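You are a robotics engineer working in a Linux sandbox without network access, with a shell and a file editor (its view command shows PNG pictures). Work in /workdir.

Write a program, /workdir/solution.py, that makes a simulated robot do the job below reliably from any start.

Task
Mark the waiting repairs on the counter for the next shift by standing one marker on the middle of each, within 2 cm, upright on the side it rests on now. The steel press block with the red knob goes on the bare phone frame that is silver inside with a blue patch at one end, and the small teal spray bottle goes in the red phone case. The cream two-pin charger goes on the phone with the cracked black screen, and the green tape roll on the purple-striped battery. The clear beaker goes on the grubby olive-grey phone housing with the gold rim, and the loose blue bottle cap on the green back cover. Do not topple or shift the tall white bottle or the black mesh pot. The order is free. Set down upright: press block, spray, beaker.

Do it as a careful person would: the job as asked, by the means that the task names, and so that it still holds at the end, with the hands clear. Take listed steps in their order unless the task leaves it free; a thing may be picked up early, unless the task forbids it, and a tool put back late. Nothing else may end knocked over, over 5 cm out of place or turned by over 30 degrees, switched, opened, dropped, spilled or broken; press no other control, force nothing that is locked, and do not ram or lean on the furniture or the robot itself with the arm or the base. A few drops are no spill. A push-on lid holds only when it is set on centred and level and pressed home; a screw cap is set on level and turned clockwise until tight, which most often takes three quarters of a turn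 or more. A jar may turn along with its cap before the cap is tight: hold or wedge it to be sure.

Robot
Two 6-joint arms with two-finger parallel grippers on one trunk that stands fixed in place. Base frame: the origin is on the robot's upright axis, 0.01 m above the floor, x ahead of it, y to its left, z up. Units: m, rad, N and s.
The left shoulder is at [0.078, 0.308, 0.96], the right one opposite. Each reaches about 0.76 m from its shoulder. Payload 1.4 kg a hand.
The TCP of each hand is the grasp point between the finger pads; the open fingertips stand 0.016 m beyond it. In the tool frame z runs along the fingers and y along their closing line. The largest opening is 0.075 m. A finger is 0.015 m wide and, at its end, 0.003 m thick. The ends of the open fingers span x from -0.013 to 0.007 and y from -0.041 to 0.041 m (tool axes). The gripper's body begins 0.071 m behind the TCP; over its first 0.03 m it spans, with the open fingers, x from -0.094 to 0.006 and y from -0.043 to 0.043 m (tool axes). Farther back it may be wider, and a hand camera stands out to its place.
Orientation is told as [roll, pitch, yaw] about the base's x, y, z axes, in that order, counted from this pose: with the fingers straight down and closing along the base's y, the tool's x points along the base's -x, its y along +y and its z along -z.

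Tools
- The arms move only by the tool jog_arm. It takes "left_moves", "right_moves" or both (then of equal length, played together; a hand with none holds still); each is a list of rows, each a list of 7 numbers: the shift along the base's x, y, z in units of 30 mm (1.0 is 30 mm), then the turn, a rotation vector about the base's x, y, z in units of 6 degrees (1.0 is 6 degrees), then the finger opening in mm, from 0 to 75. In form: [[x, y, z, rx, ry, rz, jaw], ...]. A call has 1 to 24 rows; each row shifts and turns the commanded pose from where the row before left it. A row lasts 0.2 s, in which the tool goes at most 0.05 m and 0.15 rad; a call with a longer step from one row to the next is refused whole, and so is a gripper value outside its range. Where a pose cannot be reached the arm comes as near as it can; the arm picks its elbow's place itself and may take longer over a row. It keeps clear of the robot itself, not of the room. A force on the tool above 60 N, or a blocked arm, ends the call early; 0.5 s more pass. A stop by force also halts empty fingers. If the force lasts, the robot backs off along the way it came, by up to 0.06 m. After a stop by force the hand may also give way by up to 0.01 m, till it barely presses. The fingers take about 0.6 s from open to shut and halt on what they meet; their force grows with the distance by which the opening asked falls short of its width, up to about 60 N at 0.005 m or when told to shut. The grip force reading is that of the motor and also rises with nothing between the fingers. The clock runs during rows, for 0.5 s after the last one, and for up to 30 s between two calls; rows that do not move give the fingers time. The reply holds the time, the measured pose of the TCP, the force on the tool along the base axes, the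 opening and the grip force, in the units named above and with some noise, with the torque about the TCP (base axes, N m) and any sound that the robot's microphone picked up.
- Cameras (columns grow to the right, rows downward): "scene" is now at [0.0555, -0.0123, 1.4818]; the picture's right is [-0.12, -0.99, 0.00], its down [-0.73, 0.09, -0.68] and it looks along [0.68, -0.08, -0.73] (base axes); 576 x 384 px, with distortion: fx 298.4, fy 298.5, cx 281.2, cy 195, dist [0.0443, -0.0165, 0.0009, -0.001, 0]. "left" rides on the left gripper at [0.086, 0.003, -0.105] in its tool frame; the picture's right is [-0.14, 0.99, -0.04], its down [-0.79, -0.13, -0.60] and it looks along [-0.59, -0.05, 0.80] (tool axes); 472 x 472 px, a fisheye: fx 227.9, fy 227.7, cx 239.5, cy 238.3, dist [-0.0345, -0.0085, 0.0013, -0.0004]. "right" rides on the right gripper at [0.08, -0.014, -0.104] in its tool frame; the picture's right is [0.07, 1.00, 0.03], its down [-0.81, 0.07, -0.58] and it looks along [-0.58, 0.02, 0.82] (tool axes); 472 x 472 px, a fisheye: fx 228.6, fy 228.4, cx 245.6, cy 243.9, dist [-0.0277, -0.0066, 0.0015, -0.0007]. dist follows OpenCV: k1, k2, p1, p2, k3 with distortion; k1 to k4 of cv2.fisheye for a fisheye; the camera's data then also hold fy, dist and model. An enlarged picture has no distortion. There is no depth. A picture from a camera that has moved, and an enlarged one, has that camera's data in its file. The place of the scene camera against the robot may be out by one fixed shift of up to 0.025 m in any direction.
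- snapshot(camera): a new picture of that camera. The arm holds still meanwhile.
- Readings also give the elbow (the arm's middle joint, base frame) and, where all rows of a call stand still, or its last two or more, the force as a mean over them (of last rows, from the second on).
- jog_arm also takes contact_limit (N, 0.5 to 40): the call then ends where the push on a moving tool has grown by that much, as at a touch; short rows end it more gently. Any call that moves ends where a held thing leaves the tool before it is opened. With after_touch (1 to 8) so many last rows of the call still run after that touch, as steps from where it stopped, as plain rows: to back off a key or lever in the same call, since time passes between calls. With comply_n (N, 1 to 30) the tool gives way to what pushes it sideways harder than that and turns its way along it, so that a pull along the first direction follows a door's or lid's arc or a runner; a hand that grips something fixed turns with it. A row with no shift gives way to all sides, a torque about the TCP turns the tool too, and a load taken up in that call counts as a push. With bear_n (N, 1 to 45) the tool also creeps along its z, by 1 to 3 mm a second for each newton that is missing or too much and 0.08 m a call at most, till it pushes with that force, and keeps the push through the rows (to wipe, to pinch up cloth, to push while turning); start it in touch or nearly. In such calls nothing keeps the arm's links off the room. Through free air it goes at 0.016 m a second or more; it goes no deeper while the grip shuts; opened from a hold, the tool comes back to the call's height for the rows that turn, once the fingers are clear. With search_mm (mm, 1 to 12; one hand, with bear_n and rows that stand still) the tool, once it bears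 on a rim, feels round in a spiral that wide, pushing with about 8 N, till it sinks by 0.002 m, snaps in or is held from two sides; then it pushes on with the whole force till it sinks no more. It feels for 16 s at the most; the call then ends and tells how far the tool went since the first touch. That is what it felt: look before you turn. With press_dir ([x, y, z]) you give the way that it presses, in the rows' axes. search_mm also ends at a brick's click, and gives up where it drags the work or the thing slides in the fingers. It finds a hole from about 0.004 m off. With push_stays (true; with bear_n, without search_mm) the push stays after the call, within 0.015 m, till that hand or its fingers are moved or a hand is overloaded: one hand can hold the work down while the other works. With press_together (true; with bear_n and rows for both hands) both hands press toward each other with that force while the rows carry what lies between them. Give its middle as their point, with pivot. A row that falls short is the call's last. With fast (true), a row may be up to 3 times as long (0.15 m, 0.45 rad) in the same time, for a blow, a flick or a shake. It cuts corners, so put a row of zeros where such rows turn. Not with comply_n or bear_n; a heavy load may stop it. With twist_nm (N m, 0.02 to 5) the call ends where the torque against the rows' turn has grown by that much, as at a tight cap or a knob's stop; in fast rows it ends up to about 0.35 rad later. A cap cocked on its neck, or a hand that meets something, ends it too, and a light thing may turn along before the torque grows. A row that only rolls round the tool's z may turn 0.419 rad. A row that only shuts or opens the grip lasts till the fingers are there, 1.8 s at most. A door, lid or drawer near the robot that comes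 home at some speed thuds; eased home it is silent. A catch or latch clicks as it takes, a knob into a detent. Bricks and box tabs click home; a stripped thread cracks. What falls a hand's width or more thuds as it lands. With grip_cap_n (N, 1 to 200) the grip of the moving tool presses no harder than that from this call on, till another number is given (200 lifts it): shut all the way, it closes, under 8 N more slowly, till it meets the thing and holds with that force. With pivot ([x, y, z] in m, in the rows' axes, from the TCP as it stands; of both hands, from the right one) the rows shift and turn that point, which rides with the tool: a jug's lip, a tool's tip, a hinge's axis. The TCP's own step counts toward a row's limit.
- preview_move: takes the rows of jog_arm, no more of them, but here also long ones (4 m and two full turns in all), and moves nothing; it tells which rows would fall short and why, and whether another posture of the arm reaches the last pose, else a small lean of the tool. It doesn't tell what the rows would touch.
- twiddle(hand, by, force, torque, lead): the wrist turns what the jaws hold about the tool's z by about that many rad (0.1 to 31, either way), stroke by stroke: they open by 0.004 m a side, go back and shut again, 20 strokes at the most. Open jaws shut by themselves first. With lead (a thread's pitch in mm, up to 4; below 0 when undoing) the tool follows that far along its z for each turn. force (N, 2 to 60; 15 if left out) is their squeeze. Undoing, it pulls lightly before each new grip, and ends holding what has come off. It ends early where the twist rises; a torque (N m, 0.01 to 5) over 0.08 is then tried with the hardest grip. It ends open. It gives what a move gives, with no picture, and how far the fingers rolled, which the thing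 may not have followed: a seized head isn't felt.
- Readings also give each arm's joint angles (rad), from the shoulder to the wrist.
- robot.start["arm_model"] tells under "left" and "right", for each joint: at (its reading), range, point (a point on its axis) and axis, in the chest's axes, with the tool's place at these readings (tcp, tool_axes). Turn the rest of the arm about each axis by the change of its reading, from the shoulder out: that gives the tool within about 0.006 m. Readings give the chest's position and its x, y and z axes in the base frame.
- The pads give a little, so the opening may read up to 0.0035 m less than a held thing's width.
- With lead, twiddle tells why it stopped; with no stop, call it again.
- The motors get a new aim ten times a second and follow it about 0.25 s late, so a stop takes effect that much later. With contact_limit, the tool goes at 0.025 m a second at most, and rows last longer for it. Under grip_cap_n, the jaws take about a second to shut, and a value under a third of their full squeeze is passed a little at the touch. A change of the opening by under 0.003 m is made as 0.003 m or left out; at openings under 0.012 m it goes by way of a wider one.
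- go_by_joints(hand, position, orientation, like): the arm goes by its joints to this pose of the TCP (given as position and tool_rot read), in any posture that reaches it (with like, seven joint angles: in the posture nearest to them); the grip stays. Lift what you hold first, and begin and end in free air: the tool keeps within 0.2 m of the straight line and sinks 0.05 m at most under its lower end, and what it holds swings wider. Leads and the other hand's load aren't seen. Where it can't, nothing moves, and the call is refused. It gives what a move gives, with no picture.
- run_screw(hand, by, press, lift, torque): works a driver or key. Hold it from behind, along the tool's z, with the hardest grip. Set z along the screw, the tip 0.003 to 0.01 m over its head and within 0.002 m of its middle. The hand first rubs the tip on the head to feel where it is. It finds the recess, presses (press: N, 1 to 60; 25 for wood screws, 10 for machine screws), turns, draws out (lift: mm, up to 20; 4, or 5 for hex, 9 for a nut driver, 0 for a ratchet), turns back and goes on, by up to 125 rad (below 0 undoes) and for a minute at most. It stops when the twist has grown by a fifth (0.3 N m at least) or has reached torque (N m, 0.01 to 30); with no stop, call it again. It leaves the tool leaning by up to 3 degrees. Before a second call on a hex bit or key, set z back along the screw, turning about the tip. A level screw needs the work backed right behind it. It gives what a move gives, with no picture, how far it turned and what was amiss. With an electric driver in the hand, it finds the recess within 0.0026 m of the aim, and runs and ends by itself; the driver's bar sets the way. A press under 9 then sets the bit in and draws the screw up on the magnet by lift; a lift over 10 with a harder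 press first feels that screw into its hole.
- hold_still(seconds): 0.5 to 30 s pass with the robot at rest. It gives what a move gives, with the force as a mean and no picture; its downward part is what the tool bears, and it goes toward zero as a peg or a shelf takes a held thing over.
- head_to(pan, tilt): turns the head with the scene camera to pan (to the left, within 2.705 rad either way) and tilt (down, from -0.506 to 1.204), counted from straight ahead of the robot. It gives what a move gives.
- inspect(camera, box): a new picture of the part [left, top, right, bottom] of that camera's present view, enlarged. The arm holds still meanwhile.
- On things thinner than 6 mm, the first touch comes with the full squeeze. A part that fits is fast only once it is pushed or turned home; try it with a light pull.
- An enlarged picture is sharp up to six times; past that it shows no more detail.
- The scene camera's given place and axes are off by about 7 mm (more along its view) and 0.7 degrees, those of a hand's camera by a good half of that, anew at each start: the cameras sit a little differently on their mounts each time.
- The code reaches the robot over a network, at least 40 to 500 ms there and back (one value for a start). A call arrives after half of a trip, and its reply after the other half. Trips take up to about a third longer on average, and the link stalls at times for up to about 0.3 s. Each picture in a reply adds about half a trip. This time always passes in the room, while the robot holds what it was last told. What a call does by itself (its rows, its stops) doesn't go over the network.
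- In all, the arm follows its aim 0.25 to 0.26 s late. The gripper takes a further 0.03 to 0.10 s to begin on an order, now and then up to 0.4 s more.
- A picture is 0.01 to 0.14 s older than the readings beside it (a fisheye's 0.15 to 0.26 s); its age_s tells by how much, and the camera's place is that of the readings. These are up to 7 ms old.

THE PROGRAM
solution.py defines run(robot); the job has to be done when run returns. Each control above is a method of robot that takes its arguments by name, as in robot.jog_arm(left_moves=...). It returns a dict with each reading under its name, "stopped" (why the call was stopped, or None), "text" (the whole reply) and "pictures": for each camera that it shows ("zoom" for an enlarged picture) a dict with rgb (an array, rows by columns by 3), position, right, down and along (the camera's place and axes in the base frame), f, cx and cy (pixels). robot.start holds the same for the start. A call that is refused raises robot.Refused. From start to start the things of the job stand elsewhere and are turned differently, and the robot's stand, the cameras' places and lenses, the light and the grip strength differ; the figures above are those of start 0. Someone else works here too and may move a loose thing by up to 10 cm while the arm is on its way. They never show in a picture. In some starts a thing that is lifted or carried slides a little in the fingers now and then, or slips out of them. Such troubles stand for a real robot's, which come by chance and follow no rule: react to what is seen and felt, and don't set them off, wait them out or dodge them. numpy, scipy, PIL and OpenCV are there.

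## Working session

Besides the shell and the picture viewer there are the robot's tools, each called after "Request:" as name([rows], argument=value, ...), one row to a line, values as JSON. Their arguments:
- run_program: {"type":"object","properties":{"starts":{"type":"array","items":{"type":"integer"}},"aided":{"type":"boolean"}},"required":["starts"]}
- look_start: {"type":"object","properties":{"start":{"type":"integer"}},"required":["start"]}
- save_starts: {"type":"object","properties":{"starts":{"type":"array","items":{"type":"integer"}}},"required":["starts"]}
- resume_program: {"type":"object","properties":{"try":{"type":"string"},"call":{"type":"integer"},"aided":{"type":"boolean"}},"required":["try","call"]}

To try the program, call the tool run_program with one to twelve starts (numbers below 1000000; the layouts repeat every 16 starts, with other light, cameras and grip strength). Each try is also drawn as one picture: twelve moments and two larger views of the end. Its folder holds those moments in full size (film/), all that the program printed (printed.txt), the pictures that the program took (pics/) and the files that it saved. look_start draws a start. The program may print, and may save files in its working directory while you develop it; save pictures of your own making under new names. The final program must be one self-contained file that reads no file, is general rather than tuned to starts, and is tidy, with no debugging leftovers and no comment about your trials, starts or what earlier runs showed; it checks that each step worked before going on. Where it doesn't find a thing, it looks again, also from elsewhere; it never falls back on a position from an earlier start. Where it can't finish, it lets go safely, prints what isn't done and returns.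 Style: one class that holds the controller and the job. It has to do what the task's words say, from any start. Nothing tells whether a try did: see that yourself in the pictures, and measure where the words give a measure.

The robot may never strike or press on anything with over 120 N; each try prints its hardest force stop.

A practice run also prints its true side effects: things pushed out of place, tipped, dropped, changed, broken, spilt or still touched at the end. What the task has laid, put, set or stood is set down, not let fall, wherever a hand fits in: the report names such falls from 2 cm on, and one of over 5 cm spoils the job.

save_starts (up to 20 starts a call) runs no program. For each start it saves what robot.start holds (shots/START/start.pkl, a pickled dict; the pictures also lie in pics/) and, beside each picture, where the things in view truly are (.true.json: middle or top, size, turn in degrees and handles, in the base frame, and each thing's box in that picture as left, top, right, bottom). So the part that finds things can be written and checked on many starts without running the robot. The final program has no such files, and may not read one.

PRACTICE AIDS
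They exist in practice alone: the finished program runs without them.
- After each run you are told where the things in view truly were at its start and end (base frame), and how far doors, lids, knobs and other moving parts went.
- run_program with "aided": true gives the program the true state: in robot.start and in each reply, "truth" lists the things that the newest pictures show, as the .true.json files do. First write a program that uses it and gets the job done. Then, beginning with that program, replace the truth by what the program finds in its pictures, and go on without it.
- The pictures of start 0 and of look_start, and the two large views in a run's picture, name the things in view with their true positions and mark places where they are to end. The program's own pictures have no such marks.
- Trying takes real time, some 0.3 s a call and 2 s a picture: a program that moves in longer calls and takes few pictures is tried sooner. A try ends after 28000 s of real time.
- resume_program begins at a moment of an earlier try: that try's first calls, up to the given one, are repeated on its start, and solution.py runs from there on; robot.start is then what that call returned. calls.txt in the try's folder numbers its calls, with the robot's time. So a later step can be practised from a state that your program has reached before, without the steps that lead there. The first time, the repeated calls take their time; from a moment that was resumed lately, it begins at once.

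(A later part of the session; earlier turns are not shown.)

```bash
cd /workdir && wc -l src/* && cat src/50_plan.py
```

```text
   73 src/10_head.py
  125 src/20_models.py
  365 src/30_vision.py
  168 src/40_arm.py
  205 src/50_plan.py
  361 src/60_job.py
 1297 total

# ---------------------------------------------------------------- planning
# For each marker: the point of the pads that meets it (tool axes), the heights at which it may be
# taken (the first is best), how far the fingers may lean and best do (degrees), its width there,
# the openings to come with, and the squeeze.

TIP_PAD = (-0.001, 0, 0.008)
GRIPS = {
    "cap": Record(pad=TIP_PAD, heights=(0.011, 0.0135), tilts=(-20, 55, 15), width=0.039, openings=(0.06, 0.05), force=12),
    "tape": Record(pad=TIP_PAD, heights=(0.0135, 0.016, 0.018), tilts=(-20, 58, 20), width=0.062, openings=(OPEN,), force=20),
    "charger": Record(pad=TIP_PAD, heights=(0.0135, 0.018), tilts=(-30, 55, 15), width=0.03, openings=(0.052, 0.042), force=25),
    "block": Record(pad=(-0.005, 0, 0.001), heights=(0.0375,), tilts=(-20, 62, 25), width=0.032, openings=(0.056,), force=45),
    "spray": Record(pad=(-0.008, 0, -0.002), heights=(0.068, 0.078), tilts=(20, 78, 50), width=0.038,
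                    openings=(0.064, 0.052), force=22),
    "beaker": Record(pad=(-0.004, 0, 0.002), heights=(0.079,), tilts=(0, 36, 22), width=0.005, openings=(0.032,), force=22),
}
BEAKER_WALL = 0.031
CLEAR_HEIGHT = 0.185
IMPOSSIBLE = 100.0


def middle_of(thing):
    """The middle of a thing's foot; a charger's pins count for half."""
    return placed(thing, np.array([0.004 if thing.name == "charger" else 0, 0, 0]))


def held_as(thing, pos, rot):
    """The thing in the axes of a tool at this pose."""
    return changed(thing, pos=(thing.pos - pos) @ rot, rot=rot.T @ thing.rot)


def carried(load, pos, rot):
    """A held thing on the map."""
    return changed(load, pos=pos + rot @ load.pos, rot=rot @ load.rot)


def load_points(load):
    corners = np.vstack([corners for corners, _ in MODELS[load.name].parts])
    corners = corners[::max(1, len(corners) // 60) | 1]
    return placed(load, np.vstack([corners, corners[::2] * [1, 1, 0.5]]))


def crowding(world, points, room, ignore=(), lenient=()):
    """The cost of how near rows of point sets come to the counter and the things on it."""
    def lack(gaps, wanted):
        short = (np.maximum(wanted - gaps, 0) / wanted).max(-1)
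        return 4 * short ** 2 + IMPOSSIBLE * np.maximum(short - 1, 0)

    cost = lack(points[..., 2] - world.level, room)
    some = points[:, ::3]
    over, under = (sample(world.clutter.mask, project(world.clutter, p))
                   for p in (some, some * [1, 1, 0] + world.level * UP))
    cost = cost + 2 * np.minimum(over, under).max(-1)
    x, y, z = np.moveaxis(points, -1, 0).astype(np.float32, order="C")
    for thing in world.things.values():
        corners = np.vstack(solids_of([thing]))
        margin = 0.02 if thing.name in FLATS else 0.05
        low, high = (corners.min(0) - margin).tolist(), (corners.max(0) + margin).tolist()
        near = (z < high[2]) & (x > low[0]) & (x < high[0]) & (y > low[1]) & (y < high[1])
        if thing.name in ignore or not near.any():
            continue
        gaps = np.ones(near.shape)
        gaps[near] = gap_to(thing, points[near])
        if thing.name in lenient:
            cost = cost + lack(gaps, np.minimum(room, 0.005))
        elif thing.name in FLATS:
            cost = cost + lack(gaps - max(0, MODELS[thing.name].seat - 0.01), room)
        else:
            cost = cost + lack(gaps, room + 0.004) + np.exp(-np.maximum(gaps.min(-1), 0) / 0.015)
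    return cost


def pose_cost(world, arm, pos, rot, opening, taking=None, ignore=()):
    """For rows of tool poses: the cost of crowding, how far the arm falls short, and its joints."""
    joints = joints_for(arm, pos, rot)
    got_pos, got_rot = on_map(arm, joints)
    short = np.linalg.norm(got_pos - pos, axis=1) + 0.1 * np.linalg.norm(got_rot - rot, axis=(1, 2))
    local, room = hand_points(arm, opening)
    points = got_pos[:, None] + local @ got_rot.transpose(0, 2, 1)
    wrist = got_pos - got_rot @ (TCP_FROM_WRIST + WRIST_LINK * UP)
    forearm = wrist[:, None] + np.linspace(0, 0.4, 9)[:, None] * (shoulder(arm.hand) - wrist)[:, None] - 0.035 * UP
    cost = crowding(world, np.concatenate([points, forearm], 1), np.r_[room, np.full(9, 0.012)], ignore, (taking,))
    return cost, short, joints


def stand_cost(world, arm, pos, rot, opening, taking=None, ignore=()):
    """The cost of working at rows of tool poses and of coming straight down to them."""
    cost = np.full(len(pos), np.inf)
    joints = joints_for(arm, pos, rot)
    got_pos, got_rot = on_map(arm, joints)
    able = (np.linalg.norm(got_pos - pos, axis=1) < 0.0005) & (np.linalg.norm(got_rot - rot, axis=(1, 2)) < 0.01)
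    if able.any():
        slack = np.minimum(joints - JOINT_LOW, JOINT_HIGH - joints)[able]
        ease = (ramp(slack, 0.3, 0) ** 2).sum(1) + 0.25 * joints[able, 4] ** 2 + 0.1 * joints[able, 5] ** 2
        column = [pose_cost(world, arm, pos[able] + rise * UP, rot[able], opening, taking, ignore)
                  for rise in (0, 0.025, 0.05, 0.09, 0.14)]
        cost[able] = ease + np.max([c for c, _, _ in column], 0) + 100 * column[2][1]
    return cost


def grasp_choices(world, arm, thing):
    """The best grasp for each way of holding a marker, cheapest first."""
    grip = GRIPS[thing.name]
    yaw = np.arctan2(thing.rot[1, 0], thing.rot[0, 0])
    headings = yaw + np.array([0, np.pi]) if thing.name == "charger" else np.radians(np.arange(-180, 180, 6))
    low, high, best = grip.tilts
    tilts = np.r_[np.arange(low, 36, 6), np.arange(36, high + 1, 2)]
    ways = grid(tilts, grip.heights, (BEAKER_WALL, -BEAKER_WALL) if thing.name == "beaker" else (0,))
    tilt, height, aside = np.repeat(ways, len(headings), 0).T
    heading = np.tile(headings, len(ways))
    rot = leaning(heading, np.radians(tilt))
    pos = thing.pos + thing.scale * (height[:, None] * UP + aside[:, None] * rot[:, :, 1]) - rot @ grip.pad
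    liking = ((tilt - best) / 35) ** 2 + 150 * (height - grip.heights[0])
    if thing.name == "beaker":
        liking += IMPOSSIBLE * (np.sign(aside) * np.sin(yaw - heading) > 0.45)
    costs = np.array([liking + 0.8 * rank + stand_cost(world, arm, pos, rot, opening, thing.name,
                                                       ("beaker",) if thing.name == "beaker" else ())
                      for rank, opening in enumerate(grip.openings)])
    picks = costs.min(0).reshape(len(ways), -1).argmin(1) + len(headings) * np.arange(len(ways))
    grasps = [Record(pos=pos[i], rot=rot[i], opening=grip.openings[costs[:, i].argmin()], cost=costs[:, i].min())
              for i in picks]
    return sorted((g for g in grasps if g.cost < IMPOSSIBLE), key=lambda g: g.cost)


def seat_of(target):
    return target.pos + MODELS[target.name].seat * UP


def best_setting(world, arm, load, spot, opening, near=None):
    """The cheapest tool pose that stands a held marker upright on a spot, or a little short of it."""
    spins = np.radians(np.arange(0, 360, 6))
    if near is not None:
        now = near @ load.rot
        spins = spins + np.arctan2(now[1, 0] - now[0, 1], now[0, 0] + now[1, 1])
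    spin, short, high = grid(spins, (0, 0.005, 0.01), (0, 0.007)).T
    rot = yawed(spin) @ load.rot.T
    inward = unit((shoulder(arm.hand) - spot) * [1, 1, 0])
    pos = spot + short[:, None] * inward + high[:, None] * UP - rot @ middle_of(load)
    cost = stand_cost(world, arm, pos, rot, opening, ignore=(load.name,)) + 4e4 * short ** 2 + 800 * high
    if near is not None:
        cost += np.linalg.norm(rot - near, axis=(1, 2))
    best = cost.argmin()
    return Record(pos=pos[best], rot=rot[best], cost=cost[best])


def best_route(world, arm, load, start, end):
    """The cheapest way to carry a marker from one tool pose to a little above another."""
    share = np.linspace(0, 1, 15)
    spin = turn_vector(end[1] @ start[1].T)
    spins = [spin] if abs(spin[2]) < 1.5 else [spin, spin - 2 * np.pi * unit(spin)]
    across = unit(np.cross(end[0] - start[0], UP))
    cargo = load_points(load)
    hang = -(cargo @ end[1].T)[:, 2].min()
    best = Record(cost=np.inf)
    for height in (0.026, 0.034, 0.045, 0.07, 0.115, 0.16):
        for bow, spin in ((b, s) for b in (0, 0.03, -0.03, 0.06, -0.06, 0.1, -0.1) for s in spins):
            effort = 25 * height + 6 * abs(bow)
            if effort >= best.cost:
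                continue
            pos = start[0] + np.outer(share, end[0] - start[0]) + np.outer(bow * np.sin(np.pi * share), across)
            pos[:, 2] = world.level + height + hang
            rot = turn(np.outer(share, spin)) @ start[1]
            cost, short, joints = pose_cost(world, arm, pos, rot, GRIPS[load.name].width, ignore=(load.name,))
            pos, rot = on_map(arm, joints)
            cost += crowding(world, pos[:, None] + cargo @ rot.transpose(0, 2, 1), 0.014, (load.name,))
            total = (effort + cost[1:].max() + cost.mean() + 60 * short.max()
                     + IMPOSSIBLE * (np.abs(np.diff(joints, axis=0)).max() > 0.7))
            if total < best.cost:
                best = Record(cost=total, pos=pos, rot=rot)
    return best


def best_plan(world, arms, name):
    """The cheapest arm and grasp that bring a marker to its repair, or None."""
    thing, spot = world.things[name], seat_of(world.things[JOBS[name]])
    plans = []
    for arm in arms:
        for grasp in grasp_choices(world, arm, thing):
            if plans and grasp.cost > min(p.cost for p in plans) + 1:
                break
            load = held_as(thing, grasp.pos, grasp.rot)
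            setting = best_setting(world, arm, load, spot, grasp.opening)
            if setting.cost < IMPOSSIBLE:
                plans.append(Record(name=name, arm=arm, grasp=grasp, load=load, setting=setting,
                                    cost=grasp.cost + setting.cost))
    plans = sorted(plans, key=lambda p: p.cost)[:4]
    for plan in plans:
        plan.cost += best_route(world, plan.arm, plan.load, (plan.grasp.pos, plan.grasp.rot),
                                (plan.setting.pos, plan.setting.rot)).cost
    return min((p for p in plans if p.cost < IMPOSSIBLE), key=lambda p: p.cost, default=None)



def way_up(world, arm, pos, rot, opening, name):
    """Tool places, a centimetre apart, on the freest way from a marker up to where the hand travels."""
    lowest = (hand_points(arm, opening)[0] @ rot.T)[:, 2].min()
    rises = np.arange(0, max(0.005, world.level + CLEAR_HEIGHT - pos[2] - lowest), 0.01)
    back = unit(np.cross(UP, rot[:, 1]))
    ways = []
    for slope in (0, 0.3, 0.6, 1.0):
        way = pos + np.outer(rises, UP) + np.outer(slope * np.maximum(rises - 0.035, 0), back)
        cost, short, _ = pose_cost(world, arm, way, np.tile(rot, (len(way), 1, 1)), opening, name,
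                                   ("beaker",) if name == "beaker" else ())
        ways.append((cost.mean() + 30 * short.mean() + 0.4 * slope, way))
    return min(ways, key=lambda pair: pair[0])[1]
```

```bash
cd /workdir && cat src/60_job.py
```

```text
# ---------------------------------------------------------------- the controller and the job

TRAVEL, CARRY, CREEP = (0.035, 0.12), (0.016, 0.08), (0.008, 0.05)
DRAWN_IN, LOOKOUT, HELD_UP = (0.264, 0.05, 0), (0.33, 0.11, 0.45), (0.32, 0.12, 1.1)
FIRST_DOUBT = np.diag(np.array([0.02, 0.03, 0.03, 0.04, 0.04, 0.04, 0.012, 0.012, 0.012]) ** 2)
TOLERANCE, GOOD_ENOUGH = 0.02, 0.014
MOST_TRIES = 6


class RepairMarker:
    """Drives the robot through the job. A step that does not work out raises a RuntimeError."""

    def __init__(self, robot):
        self.robot = robot
        self.world = Record(things={}, unseen=set(MODELS), level=0.8, scaled=False, clutter=None)
        self.arms = []
        for hand in SIDES:
            pos, rot = robot.start[f"{hand}_position"], tool_axes(robot.start[f"{hand}_tool_rot"])
            camera = view_of(robot.start["pictures"][hand])
            joints = read_joints(robot.start, hand)
            self.arms.append(Record(hand=hand, lens=(camera.pos - pos) @ rot, lens_axes=camera.axes @ rot,
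                                    error=np.zeros(9), doubt=FIRST_DOUBT, learnt_at=joints,
                                    aim=joints, sag=0, jaw=OPEN, opening=OPEN, load=None))
        self.note(robot.start)

    # ------------------------------------------------------------ moving

    def note(self, reply):
        for arm in self.arms:
            arm.joints, arm.width = read_joints(reply, arm.hand), reply[f"{arm.hand}_gripper_width"]

    def check(self, arm, reply):
        """Takes in the readings after a move, which must have run to its end and kept its load."""
        self.note(reply)
        if reply["stopped"]:
            arm.aim = arm.joints
        if arm.load and arm.width < 0.7 * GRIPS[arm.load.name].width - 0.003:
            self.unload(arm)
            raise RuntimeError("it slipped out of the fingers")
        if reply["stopped"]:
            raise RuntimeError(reply["stopped"])

    def swing_to(self, arm, joints):
        """Goes through free air by the robot's own joint motion."""
        pos, rot = forward(arm.hand, joints[None])
        orientation = Rotation.from_matrix(rot[0] @ FINGERS_DOWN).as_euler("xyz")
        reply = self.robot.go_by_joints(hand=arm.hand, position=pos[0].tolist(), orientation=orientation.tolist())
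        arm.aim = joints
        self.check(arm, reply)

    def follow(self, arm, path, pace, rest=2, **options):
        """Leads the arm's aim through rows of joint angles, then rests for some rows."""
        path = np.vstack([arm.aim, path])
        shifts, turns = steps_along(arm.hand, path, pace)
        rows = np.vstack([np.c_[shifts / 0.03, np.degrees(turns) / 6], np.zeros((rest, 6))])
        rows = np.c_[rows, np.full(len(rows), 1000 * arm.jaw)].tolist()
        arm.aim = path[-1]
        for first in range(0, len(rows), 24):
            self.check(arm, self.robot.jog_arm(**{f"{arm.hand}_moves": rows[first:first + 24]}, **options))

    def move(self, arm, places, rot, pace):
        """Moves the tool through true places on the map."""
        places = np.reshape(places, (-1, 3))
        self.follow(arm, arm.sag + joints_for(arm, places, np.broadcast_to(rot, (len(places), 3, 3))), pace)

    def settle(self, arm, pos, rot, within=0.0015):
        """Aims beyond a true pose until friction and sag no longer keep the tool from it."""
        places, rots = on_map(arm, joints_for(arm, pos[None], rot[None]))
        for _ in range(6):
            gap = places[0] - pose_of(arm)[0]
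            pressing = pose_of(arm)[0][2] - on_map(arm, arm.aim[None])[0][0, 2] > 0.018
            if pressing or np.linalg.norm(gap * [1, 1, 0.7]) < within:
                break
            beyond = gap[2] * (0.6 if gap[2] > 0 else -0.3) * UP
            self.follow(arm, arm.aim + joints_for(arm, places + beyond, rots) - arm.joints, CREEP)
        return np.linalg.norm(pos - pose_of(arm)[0])

    def set_jaw(self, arm, opening, **options):
        arm.jaw = opening
        self.follow(arm, arm.aim, CREEP, **options)

    def park(self, arm):
        self.swing_to(arm, posture(1.14 * SIDES[arm.hand], *DRAWN_IN))

    # ------------------------------------------------------------ looking

    def hand_view(self, arm, hidden):
        """A hand camera's picture in tool axes, without the parts that the hidden solids cover."""
        picture = self.robot.snapshot(camera=arm.hand)["pictures"][arm.hand]
        view = changed(view_of(picture), pos=arm.lens, axes=arm.lens_axes)
        rows, columns = np.indices(view.rgb.shape[:2])
        inside = np.hypot(columns - view.centre[0], rows - view.centre[1]) < 228
        return read_colours(view, inside & (cover_mask(view, hidden) < 0.5))

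    def head_view(self):
        scene = view_of(self.robot.start["pictures"]["scene"])
        tiles = []
        for corner in grid((-0.87, -0.3, 0.27), (-0.42, -0.04)):
            box = np.clip(scene.centre + scene.focal * [corner, corner + (0.6, 0.4)], 0, scene.rgb.shape[1::-1])
            reply = self.robot.inspect(camera="scene", box=box.round().astype(int).ravel().tolist())
            tiles.append(view_of(reply["pictures"]["zoom"]))
        return mosaic(tiles)

    def find_fingers(self, arm):
        """Holds the hand up against the wall to measure where its camera sits behind the fingers."""
        self.swing_to(arm, posture(0.1 * SIDES[arm.hand], *HELD_UP))
        self.set_jaw(arm, OPEN)
        motion, support = align(self.hand_view(arm, []), finger_outline(arm.width), np.zeros(3),
                                [0.004] * 3 + [0] * 4, (14, 10, 6, 4, 3, 3))
        if support["fingers"] > 0.5:
            arm.lens = arm.lens - motion[:3]
        self.park(arm)

    def find_unseen(self, view):
        for name in [name for name in MODELS if name in self.world.unseen]:
            thing = detect(view, name, self.world)
            if thing:
                self.world.things[name] = thing
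                self.world.unseen.remove(name)

    def survey(self):
        """Maps the counter with the head camera; what that does not show is sought with the hands' cameras."""
        world, view = self.world, self.head_view()
        world.unseen = set(MODELS)
        self.find_unseen(view)
        scales = [t.scale for t in world.things.values() if t.name in JOBS.values()]
        if not scales:
            raise RuntimeError("no repair is in view")
        if not world.scaled:
            scale, world.scaled = np.median(scales), True
            world.level = view.pos[2] + (world.level - view.pos[2]) / scale
            for thing in world.things.values():
                thing.pos, thing.scale = view.pos + (thing.pos - view.pos) / scale, thing.scale / scale
        world.clutter = clutter_of(view, world.things.values())
        for swing, arm in ((swing, arm) for swing in (-0.3, 0.1, -0.7) for arm in self.arms):
            if world.unseen - set(LOOSE_FITS):
                self.worked(lambda: self.find_unseen(self.look_out(arm, swing * SIDES[arm.hand])))
                self.park(arm)

    def look_out(self, arm, swing):
        """Looks over the counter from high up, trusting little of what was learnt about the arm."""
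        self.swing_to(arm, posture(swing, *LOOKOUT))
        self.set_jaw(arm, OPEN)
        arm.doubt, arm.learnt_at = FIRST_DOUBT, arm.joints
        arm.error = arm.error * np.repeat([0.5, 1], (6, 3))
        return self.look(arm)

    def look(self, arm, focus=None):
        """Learns from the hand camera where the arm truly is. Gives the picture, placed on the map."""
        strayed = min(1.0, np.linalg.norm(arm.joints - arm.learnt_at))
        arm.doubt = arm.doubt + np.diag(np.repeat([0.004 + 0.02 * strayed, 0.0007 + 0.003 * strayed], (6, 3)) ** 2)
        view = self.hand_view(arm, gripper_solids(arm.width))
        if arm.load:
            self.check_load(arm, view)
            view.shown = view.shown * (1 - cover_mask(view, solids_of([arm.load]), 4))
        pos, rot = pose_of(arm)
        view = changed(view, pos=pos + rot @ arm.lens, axes=arm.lens_axes @ rot.T)
        slopes = error_slopes(arm, arm.error)
        freedom = np.sqrt(np.diag(slopes @ arm.doubt @ slopes.T))
        view, support = register(view, list(self.world.things.values()), pos, freedom, focus)
        if sum(share > 0.55 for share in support.values()) < 2:
            raise RuntimeError("the hand camera's picture does not fit the map")
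        rot = view.axes.T @ arm.lens_axes
        learn_error(arm, (view.pos - rot @ arm.lens, rot))
        arm.learnt_at = arm.joints
        return changed(view, support=support)

    def check_load(self, arm, view):
        """Follows a marker that has slid or swung in the fingers."""
        load, grip = arm.load, GRIPS[arm.load.name]
        pad = np.array(grip.pad)
        motion, support = align(view, outline(view, load, weight=grip.clearness), pad,
                                [0.004, 0.0005, 0.004, 0.01, 0.06, 0.01, 0], (12, 8, 5, 4))
        if support.get(load.name, 0) > 0.5:
            arm.load = carried(changed(load, pos=load.pos - pad), pad + motion[:3], turn(motion[3:6]))

    def track(self, arm, view):
        """Puts things near the hand that have been moved right on the map. Tells whether any were."""
        moved = False
        for name, share in view.support.items():
            known = self.world.things[name]
            near = np.linalg.norm((known.pos - pose_of(arm)[0])[:2]) < 0.22
            if near and name not in LOOSE_FITS and share < (0.7 if name in FLATS else 0.35):
                thing = detect(view, name, self.world, near=True)
                if thing and thing.support > share + 0.2 and np.linalg.norm(thing.pos - known.pos) > 0.006:
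                    self.world.things[name], moved = thing, True
        return moved

    def confirm(self, arm, name):
        """Looks whether a marker and its neighbours still stand where the map has them."""
        view = self.look(arm, name)
        if view.support.get(name, 1) < 0.25 or self.track(arm, view):
            raise RuntimeError("something has been moved")

    # ------------------------------------------------------------ handling one marker

    def aim_for(self, arm, name):
        """The grasp for a marker as the arm is now known, and the way up from it."""
        plan = best_plan(self.world, [arm], name)
        if plan is None:
            raise RuntimeError(f"the {arm.hand} hand cannot bring it to its place")
        return plan.grasp, way_up(self.world, arm, plan.grasp.pos, plan.grasp.rot, plan.grasp.opening, name)

    def pick(self, arm, name):
        thing, grip = self.world.things[name], GRIPS[name]
        toward = thing.pos - shoulder(arm.hand)
        self.look_out(arm, np.arctan2(toward[1], toward[0]))
        grasp, way = self.aim_for(arm, name)
        self.move(arm, way[-1], grasp.rot, TRAVEL)
        self.confirm(arm, name)

        grasp, way = self.aim_for(arm, name)
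        tips = way[:, 2] + (finger_points(0, 1)[:20] @ grasp.rot.T)[:, 2].min()
        above = min(np.searchsorted(tips, np.vstack(solids_of([thing]))[:, 2].max() + 0.018), len(way) - 1)
        arm.jaw = arm.opening = grasp.opening
        self.move(arm, way[above:][::-1], grasp.rot, CARRY)
        self.confirm(arm, name)
        self.move(arm, way[above - 1], grasp.rot, CREEP)
        self.settle(arm, way[above - 1], grasp.rot, 0.003)
        self.move(arm, way[:above - 1][::-1], grasp.rot, CREEP)
        self.confirm(arm, name)
        if self.settle(arm, grasp.pos, grasp.rot) > 0.007:
            raise RuntimeError("the fingers did not get round it")

        self.set_jaw(arm, 0, rest=3, grip_cap_n=grip.force)
        if not max(0.001, 0.9 * grip.width - 0.004) < arm.width < 1.1 * grip.width + 0.005:
            raise RuntimeError("the fingers did not take hold of it")
        arm.load = held_as(self.world.things.pop(name), *pose_of(arm))
        arm.load.pos[1] = held_as(thing, grasp.pos, grasp.rot).pos[1]

    def carry(self, arm, spot):
        """Carries the load low toward a spot, for one stretch. Gives the pose that stands it there once it is near."""
        pos, rot = pose_of(arm)
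        near = np.linalg.norm((middle_of(carried(arm.load, pos, rot)) - spot)[:2]) < 0.025 and np.any(arm.sag)
        setting = best_setting(self.world, arm, arm.load, spot, arm.opening, rot if near else None)
        route = best_route(self.world, arm, arm.load, (pos, rot), (setting.pos, setting.rot))
        if setting.cost >= IMPOSSIBLE or (route.cost >= IMPOSSIBLE and not near):
            raise RuntimeError("there is no free way to its place")
        if near:
            return setting
        if np.any(arm.sag):
            stretch = np.linalg.norm(route.pos - pos, axis=1) < 0.14
            self.move(arm, route.pos[stretch], route.rot[stretch], CARRY)
        else:
            self.move(arm, route.pos[0], route.rot[0], CREEP)
            self.settle(arm, route.pos[0], route.rot[0], 0.004)
            arm.sag = 0.4 * (arm.aim - arm.joints)
        return None

    def deliver(self, arm, target=None, spot=None):
        """Stands the load on the middle of a target, wherever that has got to, or on a fixed spot."""
        for _ in range(8):
            setting = self.carry(arm, seat_of(self.world.things[target]) if target else spot)
            if setting:
                self.move(arm, setting.pos + np.outer([0.02, 0.009], UP), setting.rot, CREEP)
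                self.settle(arm, setting.pos + 0.009 * UP, setting.rot, 0.003)
                return self.set_down(arm, setting.pos[2])
            view = self.look(arm, target)
            if not self.track(arm, view) and view.support.get(target, 1) < 0.3:
                raise RuntimeError("its repair is not where it was")
        raise RuntimeError("it did not arrive over its place")

    def set_down(self, arm, height):
        """Lowers the load until the arm stops following, which should be at this tool height, and lets go."""
        pos, rot = pose_of(arm)
        lead = arm.aim - joints_for(arm, pos[None], rot[None])
        least_lag = 0
        for depth in np.arange(0.003, pos[2] - height + 0.04, 0.003):
            self.follow(arm, lead + joints_for(arm, pos[None] - depth * UP, rot[None]), CREEP, rest=1)
            now = pose_of(arm)[0][2]
            lag = depth - (pos[2] - now)
            least_lag = min(least_lag + 0.0005, lag)
            push = lag - least_lag
            if push > np.interp(now - height, [-0.002, 0.002, 0.012], [0.004, 0.0065, 0.018]):
                self.follow(arm, lead + joints_for(arm, pos[None] - (depth - push - 0.002) * UP, rot[None]), CREEP, rest=1)
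                return self.let_go(arm)
        raise RuntimeError("nothing was felt under it")

    def unload(self, arm):
        """Puts the load back on the map, standing under the hand."""
        thing = carried(arm.load, *pose_of(arm))
        thing.rot = yawed(np.arctan2(thing.rot[1, 0], thing.rot[0, 0]))
        thing.pos[2] = floor_under(thing, self.world.things.values(), self.world.level)
        self.world.things[thing.name], arm.load, arm.sag = thing, None, 0

    def let_go(self, arm):
        if arm.load:
            self.unload(arm)
        self.set_jaw(arm, arm.opening)

    def withdraw(self, arm, name):
        """Opens the hand, rises clear of the things and parks."""
        if arm.jaw == 0:
            self.let_go(arm)
        pos, rot = pose_of(arm)
        self.move(arm, way_up(self.world, arm, pos, rot, arm.jaw, name), rot, CARRY)
        self.follow(arm, posture(arm.aim[0], *DRAWN_IN), TRAVEL, rest=0)
        self.park(arm)

    # ------------------------------------------------------------ the job

    def worked(self, step, subject="robot"):
        try:
            step()
            return True
        except (RuntimeError, self.robot.Refused) as trouble:
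            print(f"{subject}: {trouble}")
            return False

    def bring(self, arm, name):
        """One try at standing a marker on its repair. Whatever happens, the hand ends empty and parked."""
        home = middle_of(self.world.things[name])
        if self.worked(lambda: self.pick(arm, name), name):
            self.worked(lambda: self.deliver(arm, JOBS[name]), name)
        if arm.load:
            self.worked(lambda: self.deliver(arm, spot=home), name)
        if arm.load:
            hang = -(pose_of(arm)[1] @ arm.load.pos)[2]
            self.worked(lambda: self.set_down(arm, self.world.level + hang), name)
        if not any(self.worked(lambda: self.withdraw(arm, name), name) for _ in range(3)):
            raise RuntimeError(f"the {arm.hand} hand cannot get clear")

    def miss(self, name):
        """How far a marker was last seen from the middle of its repair."""
        if {name, JOBS[name]} & self.world.unseen:
            return np.inf
        return np.linalg.norm((middle_of(self.world.things[name]) - self.world.things[JOBS[name]].pos)[:2])

    def next_plan(self, names):
        """The first easy move of a marker that is not in its place yet, else the easiest."""
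        plans = []
        for name in names:
            plan = best_plan(self.world, self.arms, name) if GOOD_ENOUGH < self.miss(name) < np.inf else None
            if plan and plan.cost < 10:
                return plan
            plans += [plan] if plan else []
        return min(plans, key=lambda p: p.cost, default=None)

    def mark_repairs(self):
        for arm in self.arms:
            self.find_fingers(arm)
        self.robot.head_to(pan=0.05, tilt=0.92)
        tries = dict.fromkeys(JOBS, 0)
        while True:
            self.survey()
            plan = self.next_plan([name for name in JOBS if tries[name] < MOST_TRIES])
            if plan is None:
                return
            tries[plan.name] += 1
            self.bring(plan.arm, plan.name)

    def work(self):
        self.worked(self.mark_repairs)
        left = [f"{name} on the {JOBS[name]}" for name in JOBS if self.miss(name) > TOLERANCE]
        print("Not done: " + ", ".join(left) if left else "All six markers stand on their repairs.")


def run(robot):
    RepairMarker(robot).work()
```

```bash
cd /workdir && cat src/10_head.py src/20_models.py
```

```text
"""Stand one marker on each waiting repair.

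The head camera maps the counter by fitting solid models of the things to a top-down mosaic.
Near a thing, the hand camera is fitted to that map, which tells where the soft arm truly is.
Grasps are chosen by reach and clearance, things are set down by touch, and every result is
measured in a new map before the job goes on.
"""
from types import SimpleNamespace as Record

import cv2
import numpy as np
from scipy.spatial.transform import Rotation

UP = np.array([0.0, 0.0, 1.0])


# ---------------------------------------------------------------- geometry

def turn(vector):
    return Rotation.from_rotvec(vector).as_matrix()


def turn_vector(matrix):
    return Rotation.from_matrix(matrix).as_rotvec()


def yawed(angle):
    return turn(np.multiply.outer(angle, UP))


def unit(v):
    return v / (np.linalg.norm(v, axis=-1, keepdims=True) + 1e-12)


def ramp(x, low, high):
    return np.clip((x - low) / (high - low), 0, 1)


def grid(*axes):
    return np.stack(np.meshgrid(*axes, indexing="ij"), -1).reshape(-1, len(axes))


def changed(record, **fields):
    return Record(**{**vars(record), **fields})


def circle(radius, z, count=32):
    a = np.arange(count) * 2 * np.pi / count
    return np.c_[radius * np.cos(a), radius * np.sin(a), np.full(count, z)]


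def lathe(*profile):
    """Corners of a convex solid of revolution, from (radius, z) pairs."""
    return np.vstack([circle(radius, z) for radius, z in profile])


def slab(width, length, height, corner, bevel=0.0):
    """Corners of a box with rounded upright edges and a bevelled top and foot."""
    arc = circle(1, 0, 24) @ yawed(np.pi / 24)
    middles = np.sign(arc) * [width / 2 - corner, length / 2 - corner, 0]
    layers = {(corner - bevel, 0), (corner, bevel), (corner, height - bevel), (corner - bevel, height)}
    return np.vstack([middles + radius * arc + z * UP for radius, z in sorted(layers)])


def patch(x0, x1, y0, y1, z, step=0.014):
    return grid(np.linspace(x0, x1, 2 + int((x1 - x0) / step)),
                np.linspace(y0, y1, 2 + int((y1 - y0) / step)), [z])


def border(width, length, z):
    points = patch(-width / 2, width / 2, -length / 2, length / 2, z)
    return points[(np.abs(points[:, :2]) / [width, length]).max(1) > 0.499]


# ---------------------------------------------------------------- what the things look like
# A model has convex parts, each with the colour that sets it off from its surroundings, and
# cues: groups of points where a colour is expected (weight above 0) or not (below 0).

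def flat_model(width, length, height, corner, colour, edge="cool", bevel=0.0007, seat=None, marks=()):
    x, y = width / 2 - 0.006, length / 2 - 0.006
    inside = patch(-x, x, -y, y, height, 0.02)
    around = border(width + 0.016 + height / 2, length + 0.016 + height / 2, height / 2)
    share = (1 - sum(weight for _, _, weight in marks)) / 2
    return Record(parts=[(slab(width, length, height, corner, bevel), edge)],
                  cues=[(inside, colour, share), (inside, "solid", share), (around, "solid", -0.45), *marks],
                  yaws=np.radians(np.arange(0, 360 if marks else 180, 7.5)), seat=seat or height)


def round_model(radius, height, colour, inside):
    return Record(parts=[(lathe((radius, 0), (radius, height - 0.001), (radius - 0.001, height)), colour)],
                  cues=[(inside, colour, 1), (circle(radius + 0.016, height / 2, 16), colour, -1)],
                  yaws=[0.0])


def beaker_model():
    rim = circle(0.0349, 0.0935, 48)
    rim[:, :2] *= 1 + 0.14 * ramp(np.abs(np.arctan2(rim[:, 1:2], rim[:, :1])), 0.42, 0) ** 1.5
    return Record(parts=[(rim, "line"), (lathe((0.034, 0), (0.036, 0.095)), None)],
                  cues=[(rim, "near line", 1), (circle(0.026, 0.094, 16), "near line", -0.35),
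                        (circle(0.044, 0.094, 16), "near line", -0.35)],
                  yaws=np.radians(np.arange(0, 360, 15)))


def spray_model():
    body = lathe((0.017, 0), (0.019, 0.003), (0.019, 0.088), (0.017, 0.098), (0.011, 0.106))
    return Record(parts=[(body, "pale"), (lathe((0.011, 0.106), (0.011, 0.122)), "pale"),
                         (lathe((0.0075, 0.122), (0.0075, 0.14)), "pale")],
                  cues=[(np.vstack([circle(0.008, z, 6) for z in (0.062, 0.074, 0.085)]), "teal", 0.55),
                        (np.vstack([circle(0.008, z, 6) for z in (0.01, 0.03)]), "pale", 0.2),
                        (grid([0], [0], [0.112, 0.122, 0.13, 0.137]), "white", 0.25),
                        (circle(0.05, 0.075, 12), "teal", -0.6)],
                  yaws=[0.0])


def block_model():
    knob = lathe((0.0088, 0.024), (0.014, 0.0295), (0.016, 0.0375), (0.0147, 0.0437), (0.0105, 0.05))
    return Record(parts=[(knob, "red"), (slab(0.064, 0.048, 0.014, 0.002, 0.0008), "cool")],
                  cues=[(np.vstack([circle(0.01, 0.038, 8), circle(0.004, 0.038, 4)]), "red", 0.6),
                        (border(0.056, 0.04, 0.01), "solid", 0.25), (border(0.056, 0.04, 0.01), "grey", 0.15),
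                        (circle(0.026, 0.038, 12), "red", -0.6), (border(0.082, 0.066, 0.007), "solid", -0.2)],
                  yaws=np.radians(np.arange(0, 180, 10)))


def charger_model():
    pins = grid([0.025, 0.029, 0.033], [-0.0095, 0.0095], [0.012])
    return Record(parts=[(slab(0.039, 0.03, 0.024, 0.003, 0.0015), "pale"),
                         (slab(0.017, 0.023, 0.004, 0.001) + [0.0285, 0, 0.01], None)],
                  cues=[(patch(-0.016, 0.016, -0.011, 0.011, 0.024, 0.01), "cream", 0.6),
                        (patch(-0.016, 0.016, -0.011, 0.011, 0.004, 0.02), "solid", 0.25),
                        (pins, "near streak", 0.15), (pins * [-1, 1, 1], "near streak", -0.1),
                        (border(0.072, 0.062, 0.014), "cream", -0.8)],
                  yaws=np.radians(np.arange(0, 360, 10)))


def bottle_model():
    return Record(parts=[(lathe((0.028, 0), (0.0315, 0.006), (0.0315, 0.127), (0.0265, 0.145), (0.016, 0.16)), "pale"),
                         (lathe((0.016, 0.16), (0.016, 0.176)), "pale")],
                  cues=[(np.vstack([circle(0.02, z, 6) for z in (0.01, 0.035, 0.105, 0.13)]), "grey", 0.5),
                        (circle(0.012, 0.125, 6), "white", 0.3),
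                        (grid([-0.03], [-0.008, 0, 0.008], [0.097]), "near blue", 0.2),
                        (grid([0], [-0.05, 0.05], [0.02, 0.06, 0.1, 0.14]), "grey", -0.5),
                        (grid([-0.04], [-0.01, 0.01], [0]), "grey", -0.2)],
                  yaws=[0.0])


def pot_model():
    return Record(parts=[(lathe((0.039, 0), (0.041, 0.1)), "dark")],
                  cues=[(np.vstack([circle(0.03, 0.003, 12), circle(0.012, 0.003, 4)]), "dark", 0.6),
                        (circle(0.02, 0.09, 12), "near line", 0.4), (circle(0.052, 0, 16), "dark", -0.5)],
                  yaws=[0.0])


MODELS = {
    "spray": spray_model(),
    "block": block_model(),
    "cap": round_model(0.0195, 0.016, "blue", np.vstack([circle(0.014, 0.016, 10), circle(0.006, 0.008, 4)])),
    "tape": round_model(0.031, 0.019, "green", circle(0.0245, 0.019, 20)),
    "bottle": bottle_model(),
    "pot": pot_model(),
    "case": flat_model(0.078, 0.164, 0.010, 0.011, "red", "red", seat=0.002),
    "cover": flat_model(0.074, 0.160, 0.005, 0.009, "jade", seat=0.006),
    "battery": flat_model(0.062, 0.092, 0.005, 0.002, "white",
                          marks=[(patch(-0.028, -0.018, -0.04, 0.04, 0.005), "near purple", 0.4)]),
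    "frame": flat_model(0.071, 0.156, 0.007, 0.009, "white", seat=0.006,
                        marks=[(patch(0.004, 0.022, -0.069, -0.06, 0.006), "near blue", 0.3)]),
    "housing": flat_model(0.072, 0.151, 0.007, 0.009, "olive", seat=0.003),
    "box": flat_model(0.092, 0.167, 0.012, 0.003, "black", seat=0.016,
                      marks=[(grid([-0.043, 0.043], np.linspace(-0.07, 0.07, 6), [0.012]), "near white", 0.3)]),
    "phone": flat_model(0.074, 0.159, 0.008, 0.009, "grey", bevel=0.0015),
    "charger": charger_model(),
    "beaker": beaker_model(),
}
FLATS = ("case", "cover", "battery", "frame", "housing", "box", "phone")
LOOSE_FITS = ("box", "pot", "bottle")
JOBS = {"beaker": "housing", "tape": "battery", "cap": "cover", "spray": "case", "charger": "phone", "block": "frame"}


def new_thing(name, pos, yaw=0.0):
    """A thing on the map; pos is the middle of its foot."""
    return Record(name=name, pos=np.array(pos, float), rot=yawed(yaw), scale=1.0)


def placed(thing, points):
    return thing.pos + thing.scale * points @ thing.rot.T


def gap_to(thing, points):
    """Distance from points to a thing, taking each part as an upright box or cylinder."""
    local = (points - thing.pos) @ thing.rot / thing.scale
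    gaps = []
    for corners, _ in MODELS[thing.name].parts:
        low, high = corners.min(0), corners.max(0)
        beyond = np.abs(local - (low + high) / 2) - (high - low) / 2
        if np.hypot(corners[:, 0], corners[:, 1]).max() < 1.001 * high[0]:
            beyond = np.stack([np.hypot(local[..., 0], local[..., 1]) - high[0], beyond[..., 2]], -1)
        gaps.append(np.linalg.norm(np.maximum(beyond, 0), axis=-1) + np.minimum(beyond.max(-1), 0))
    return np.min(gaps, 0) * thing.scale
```

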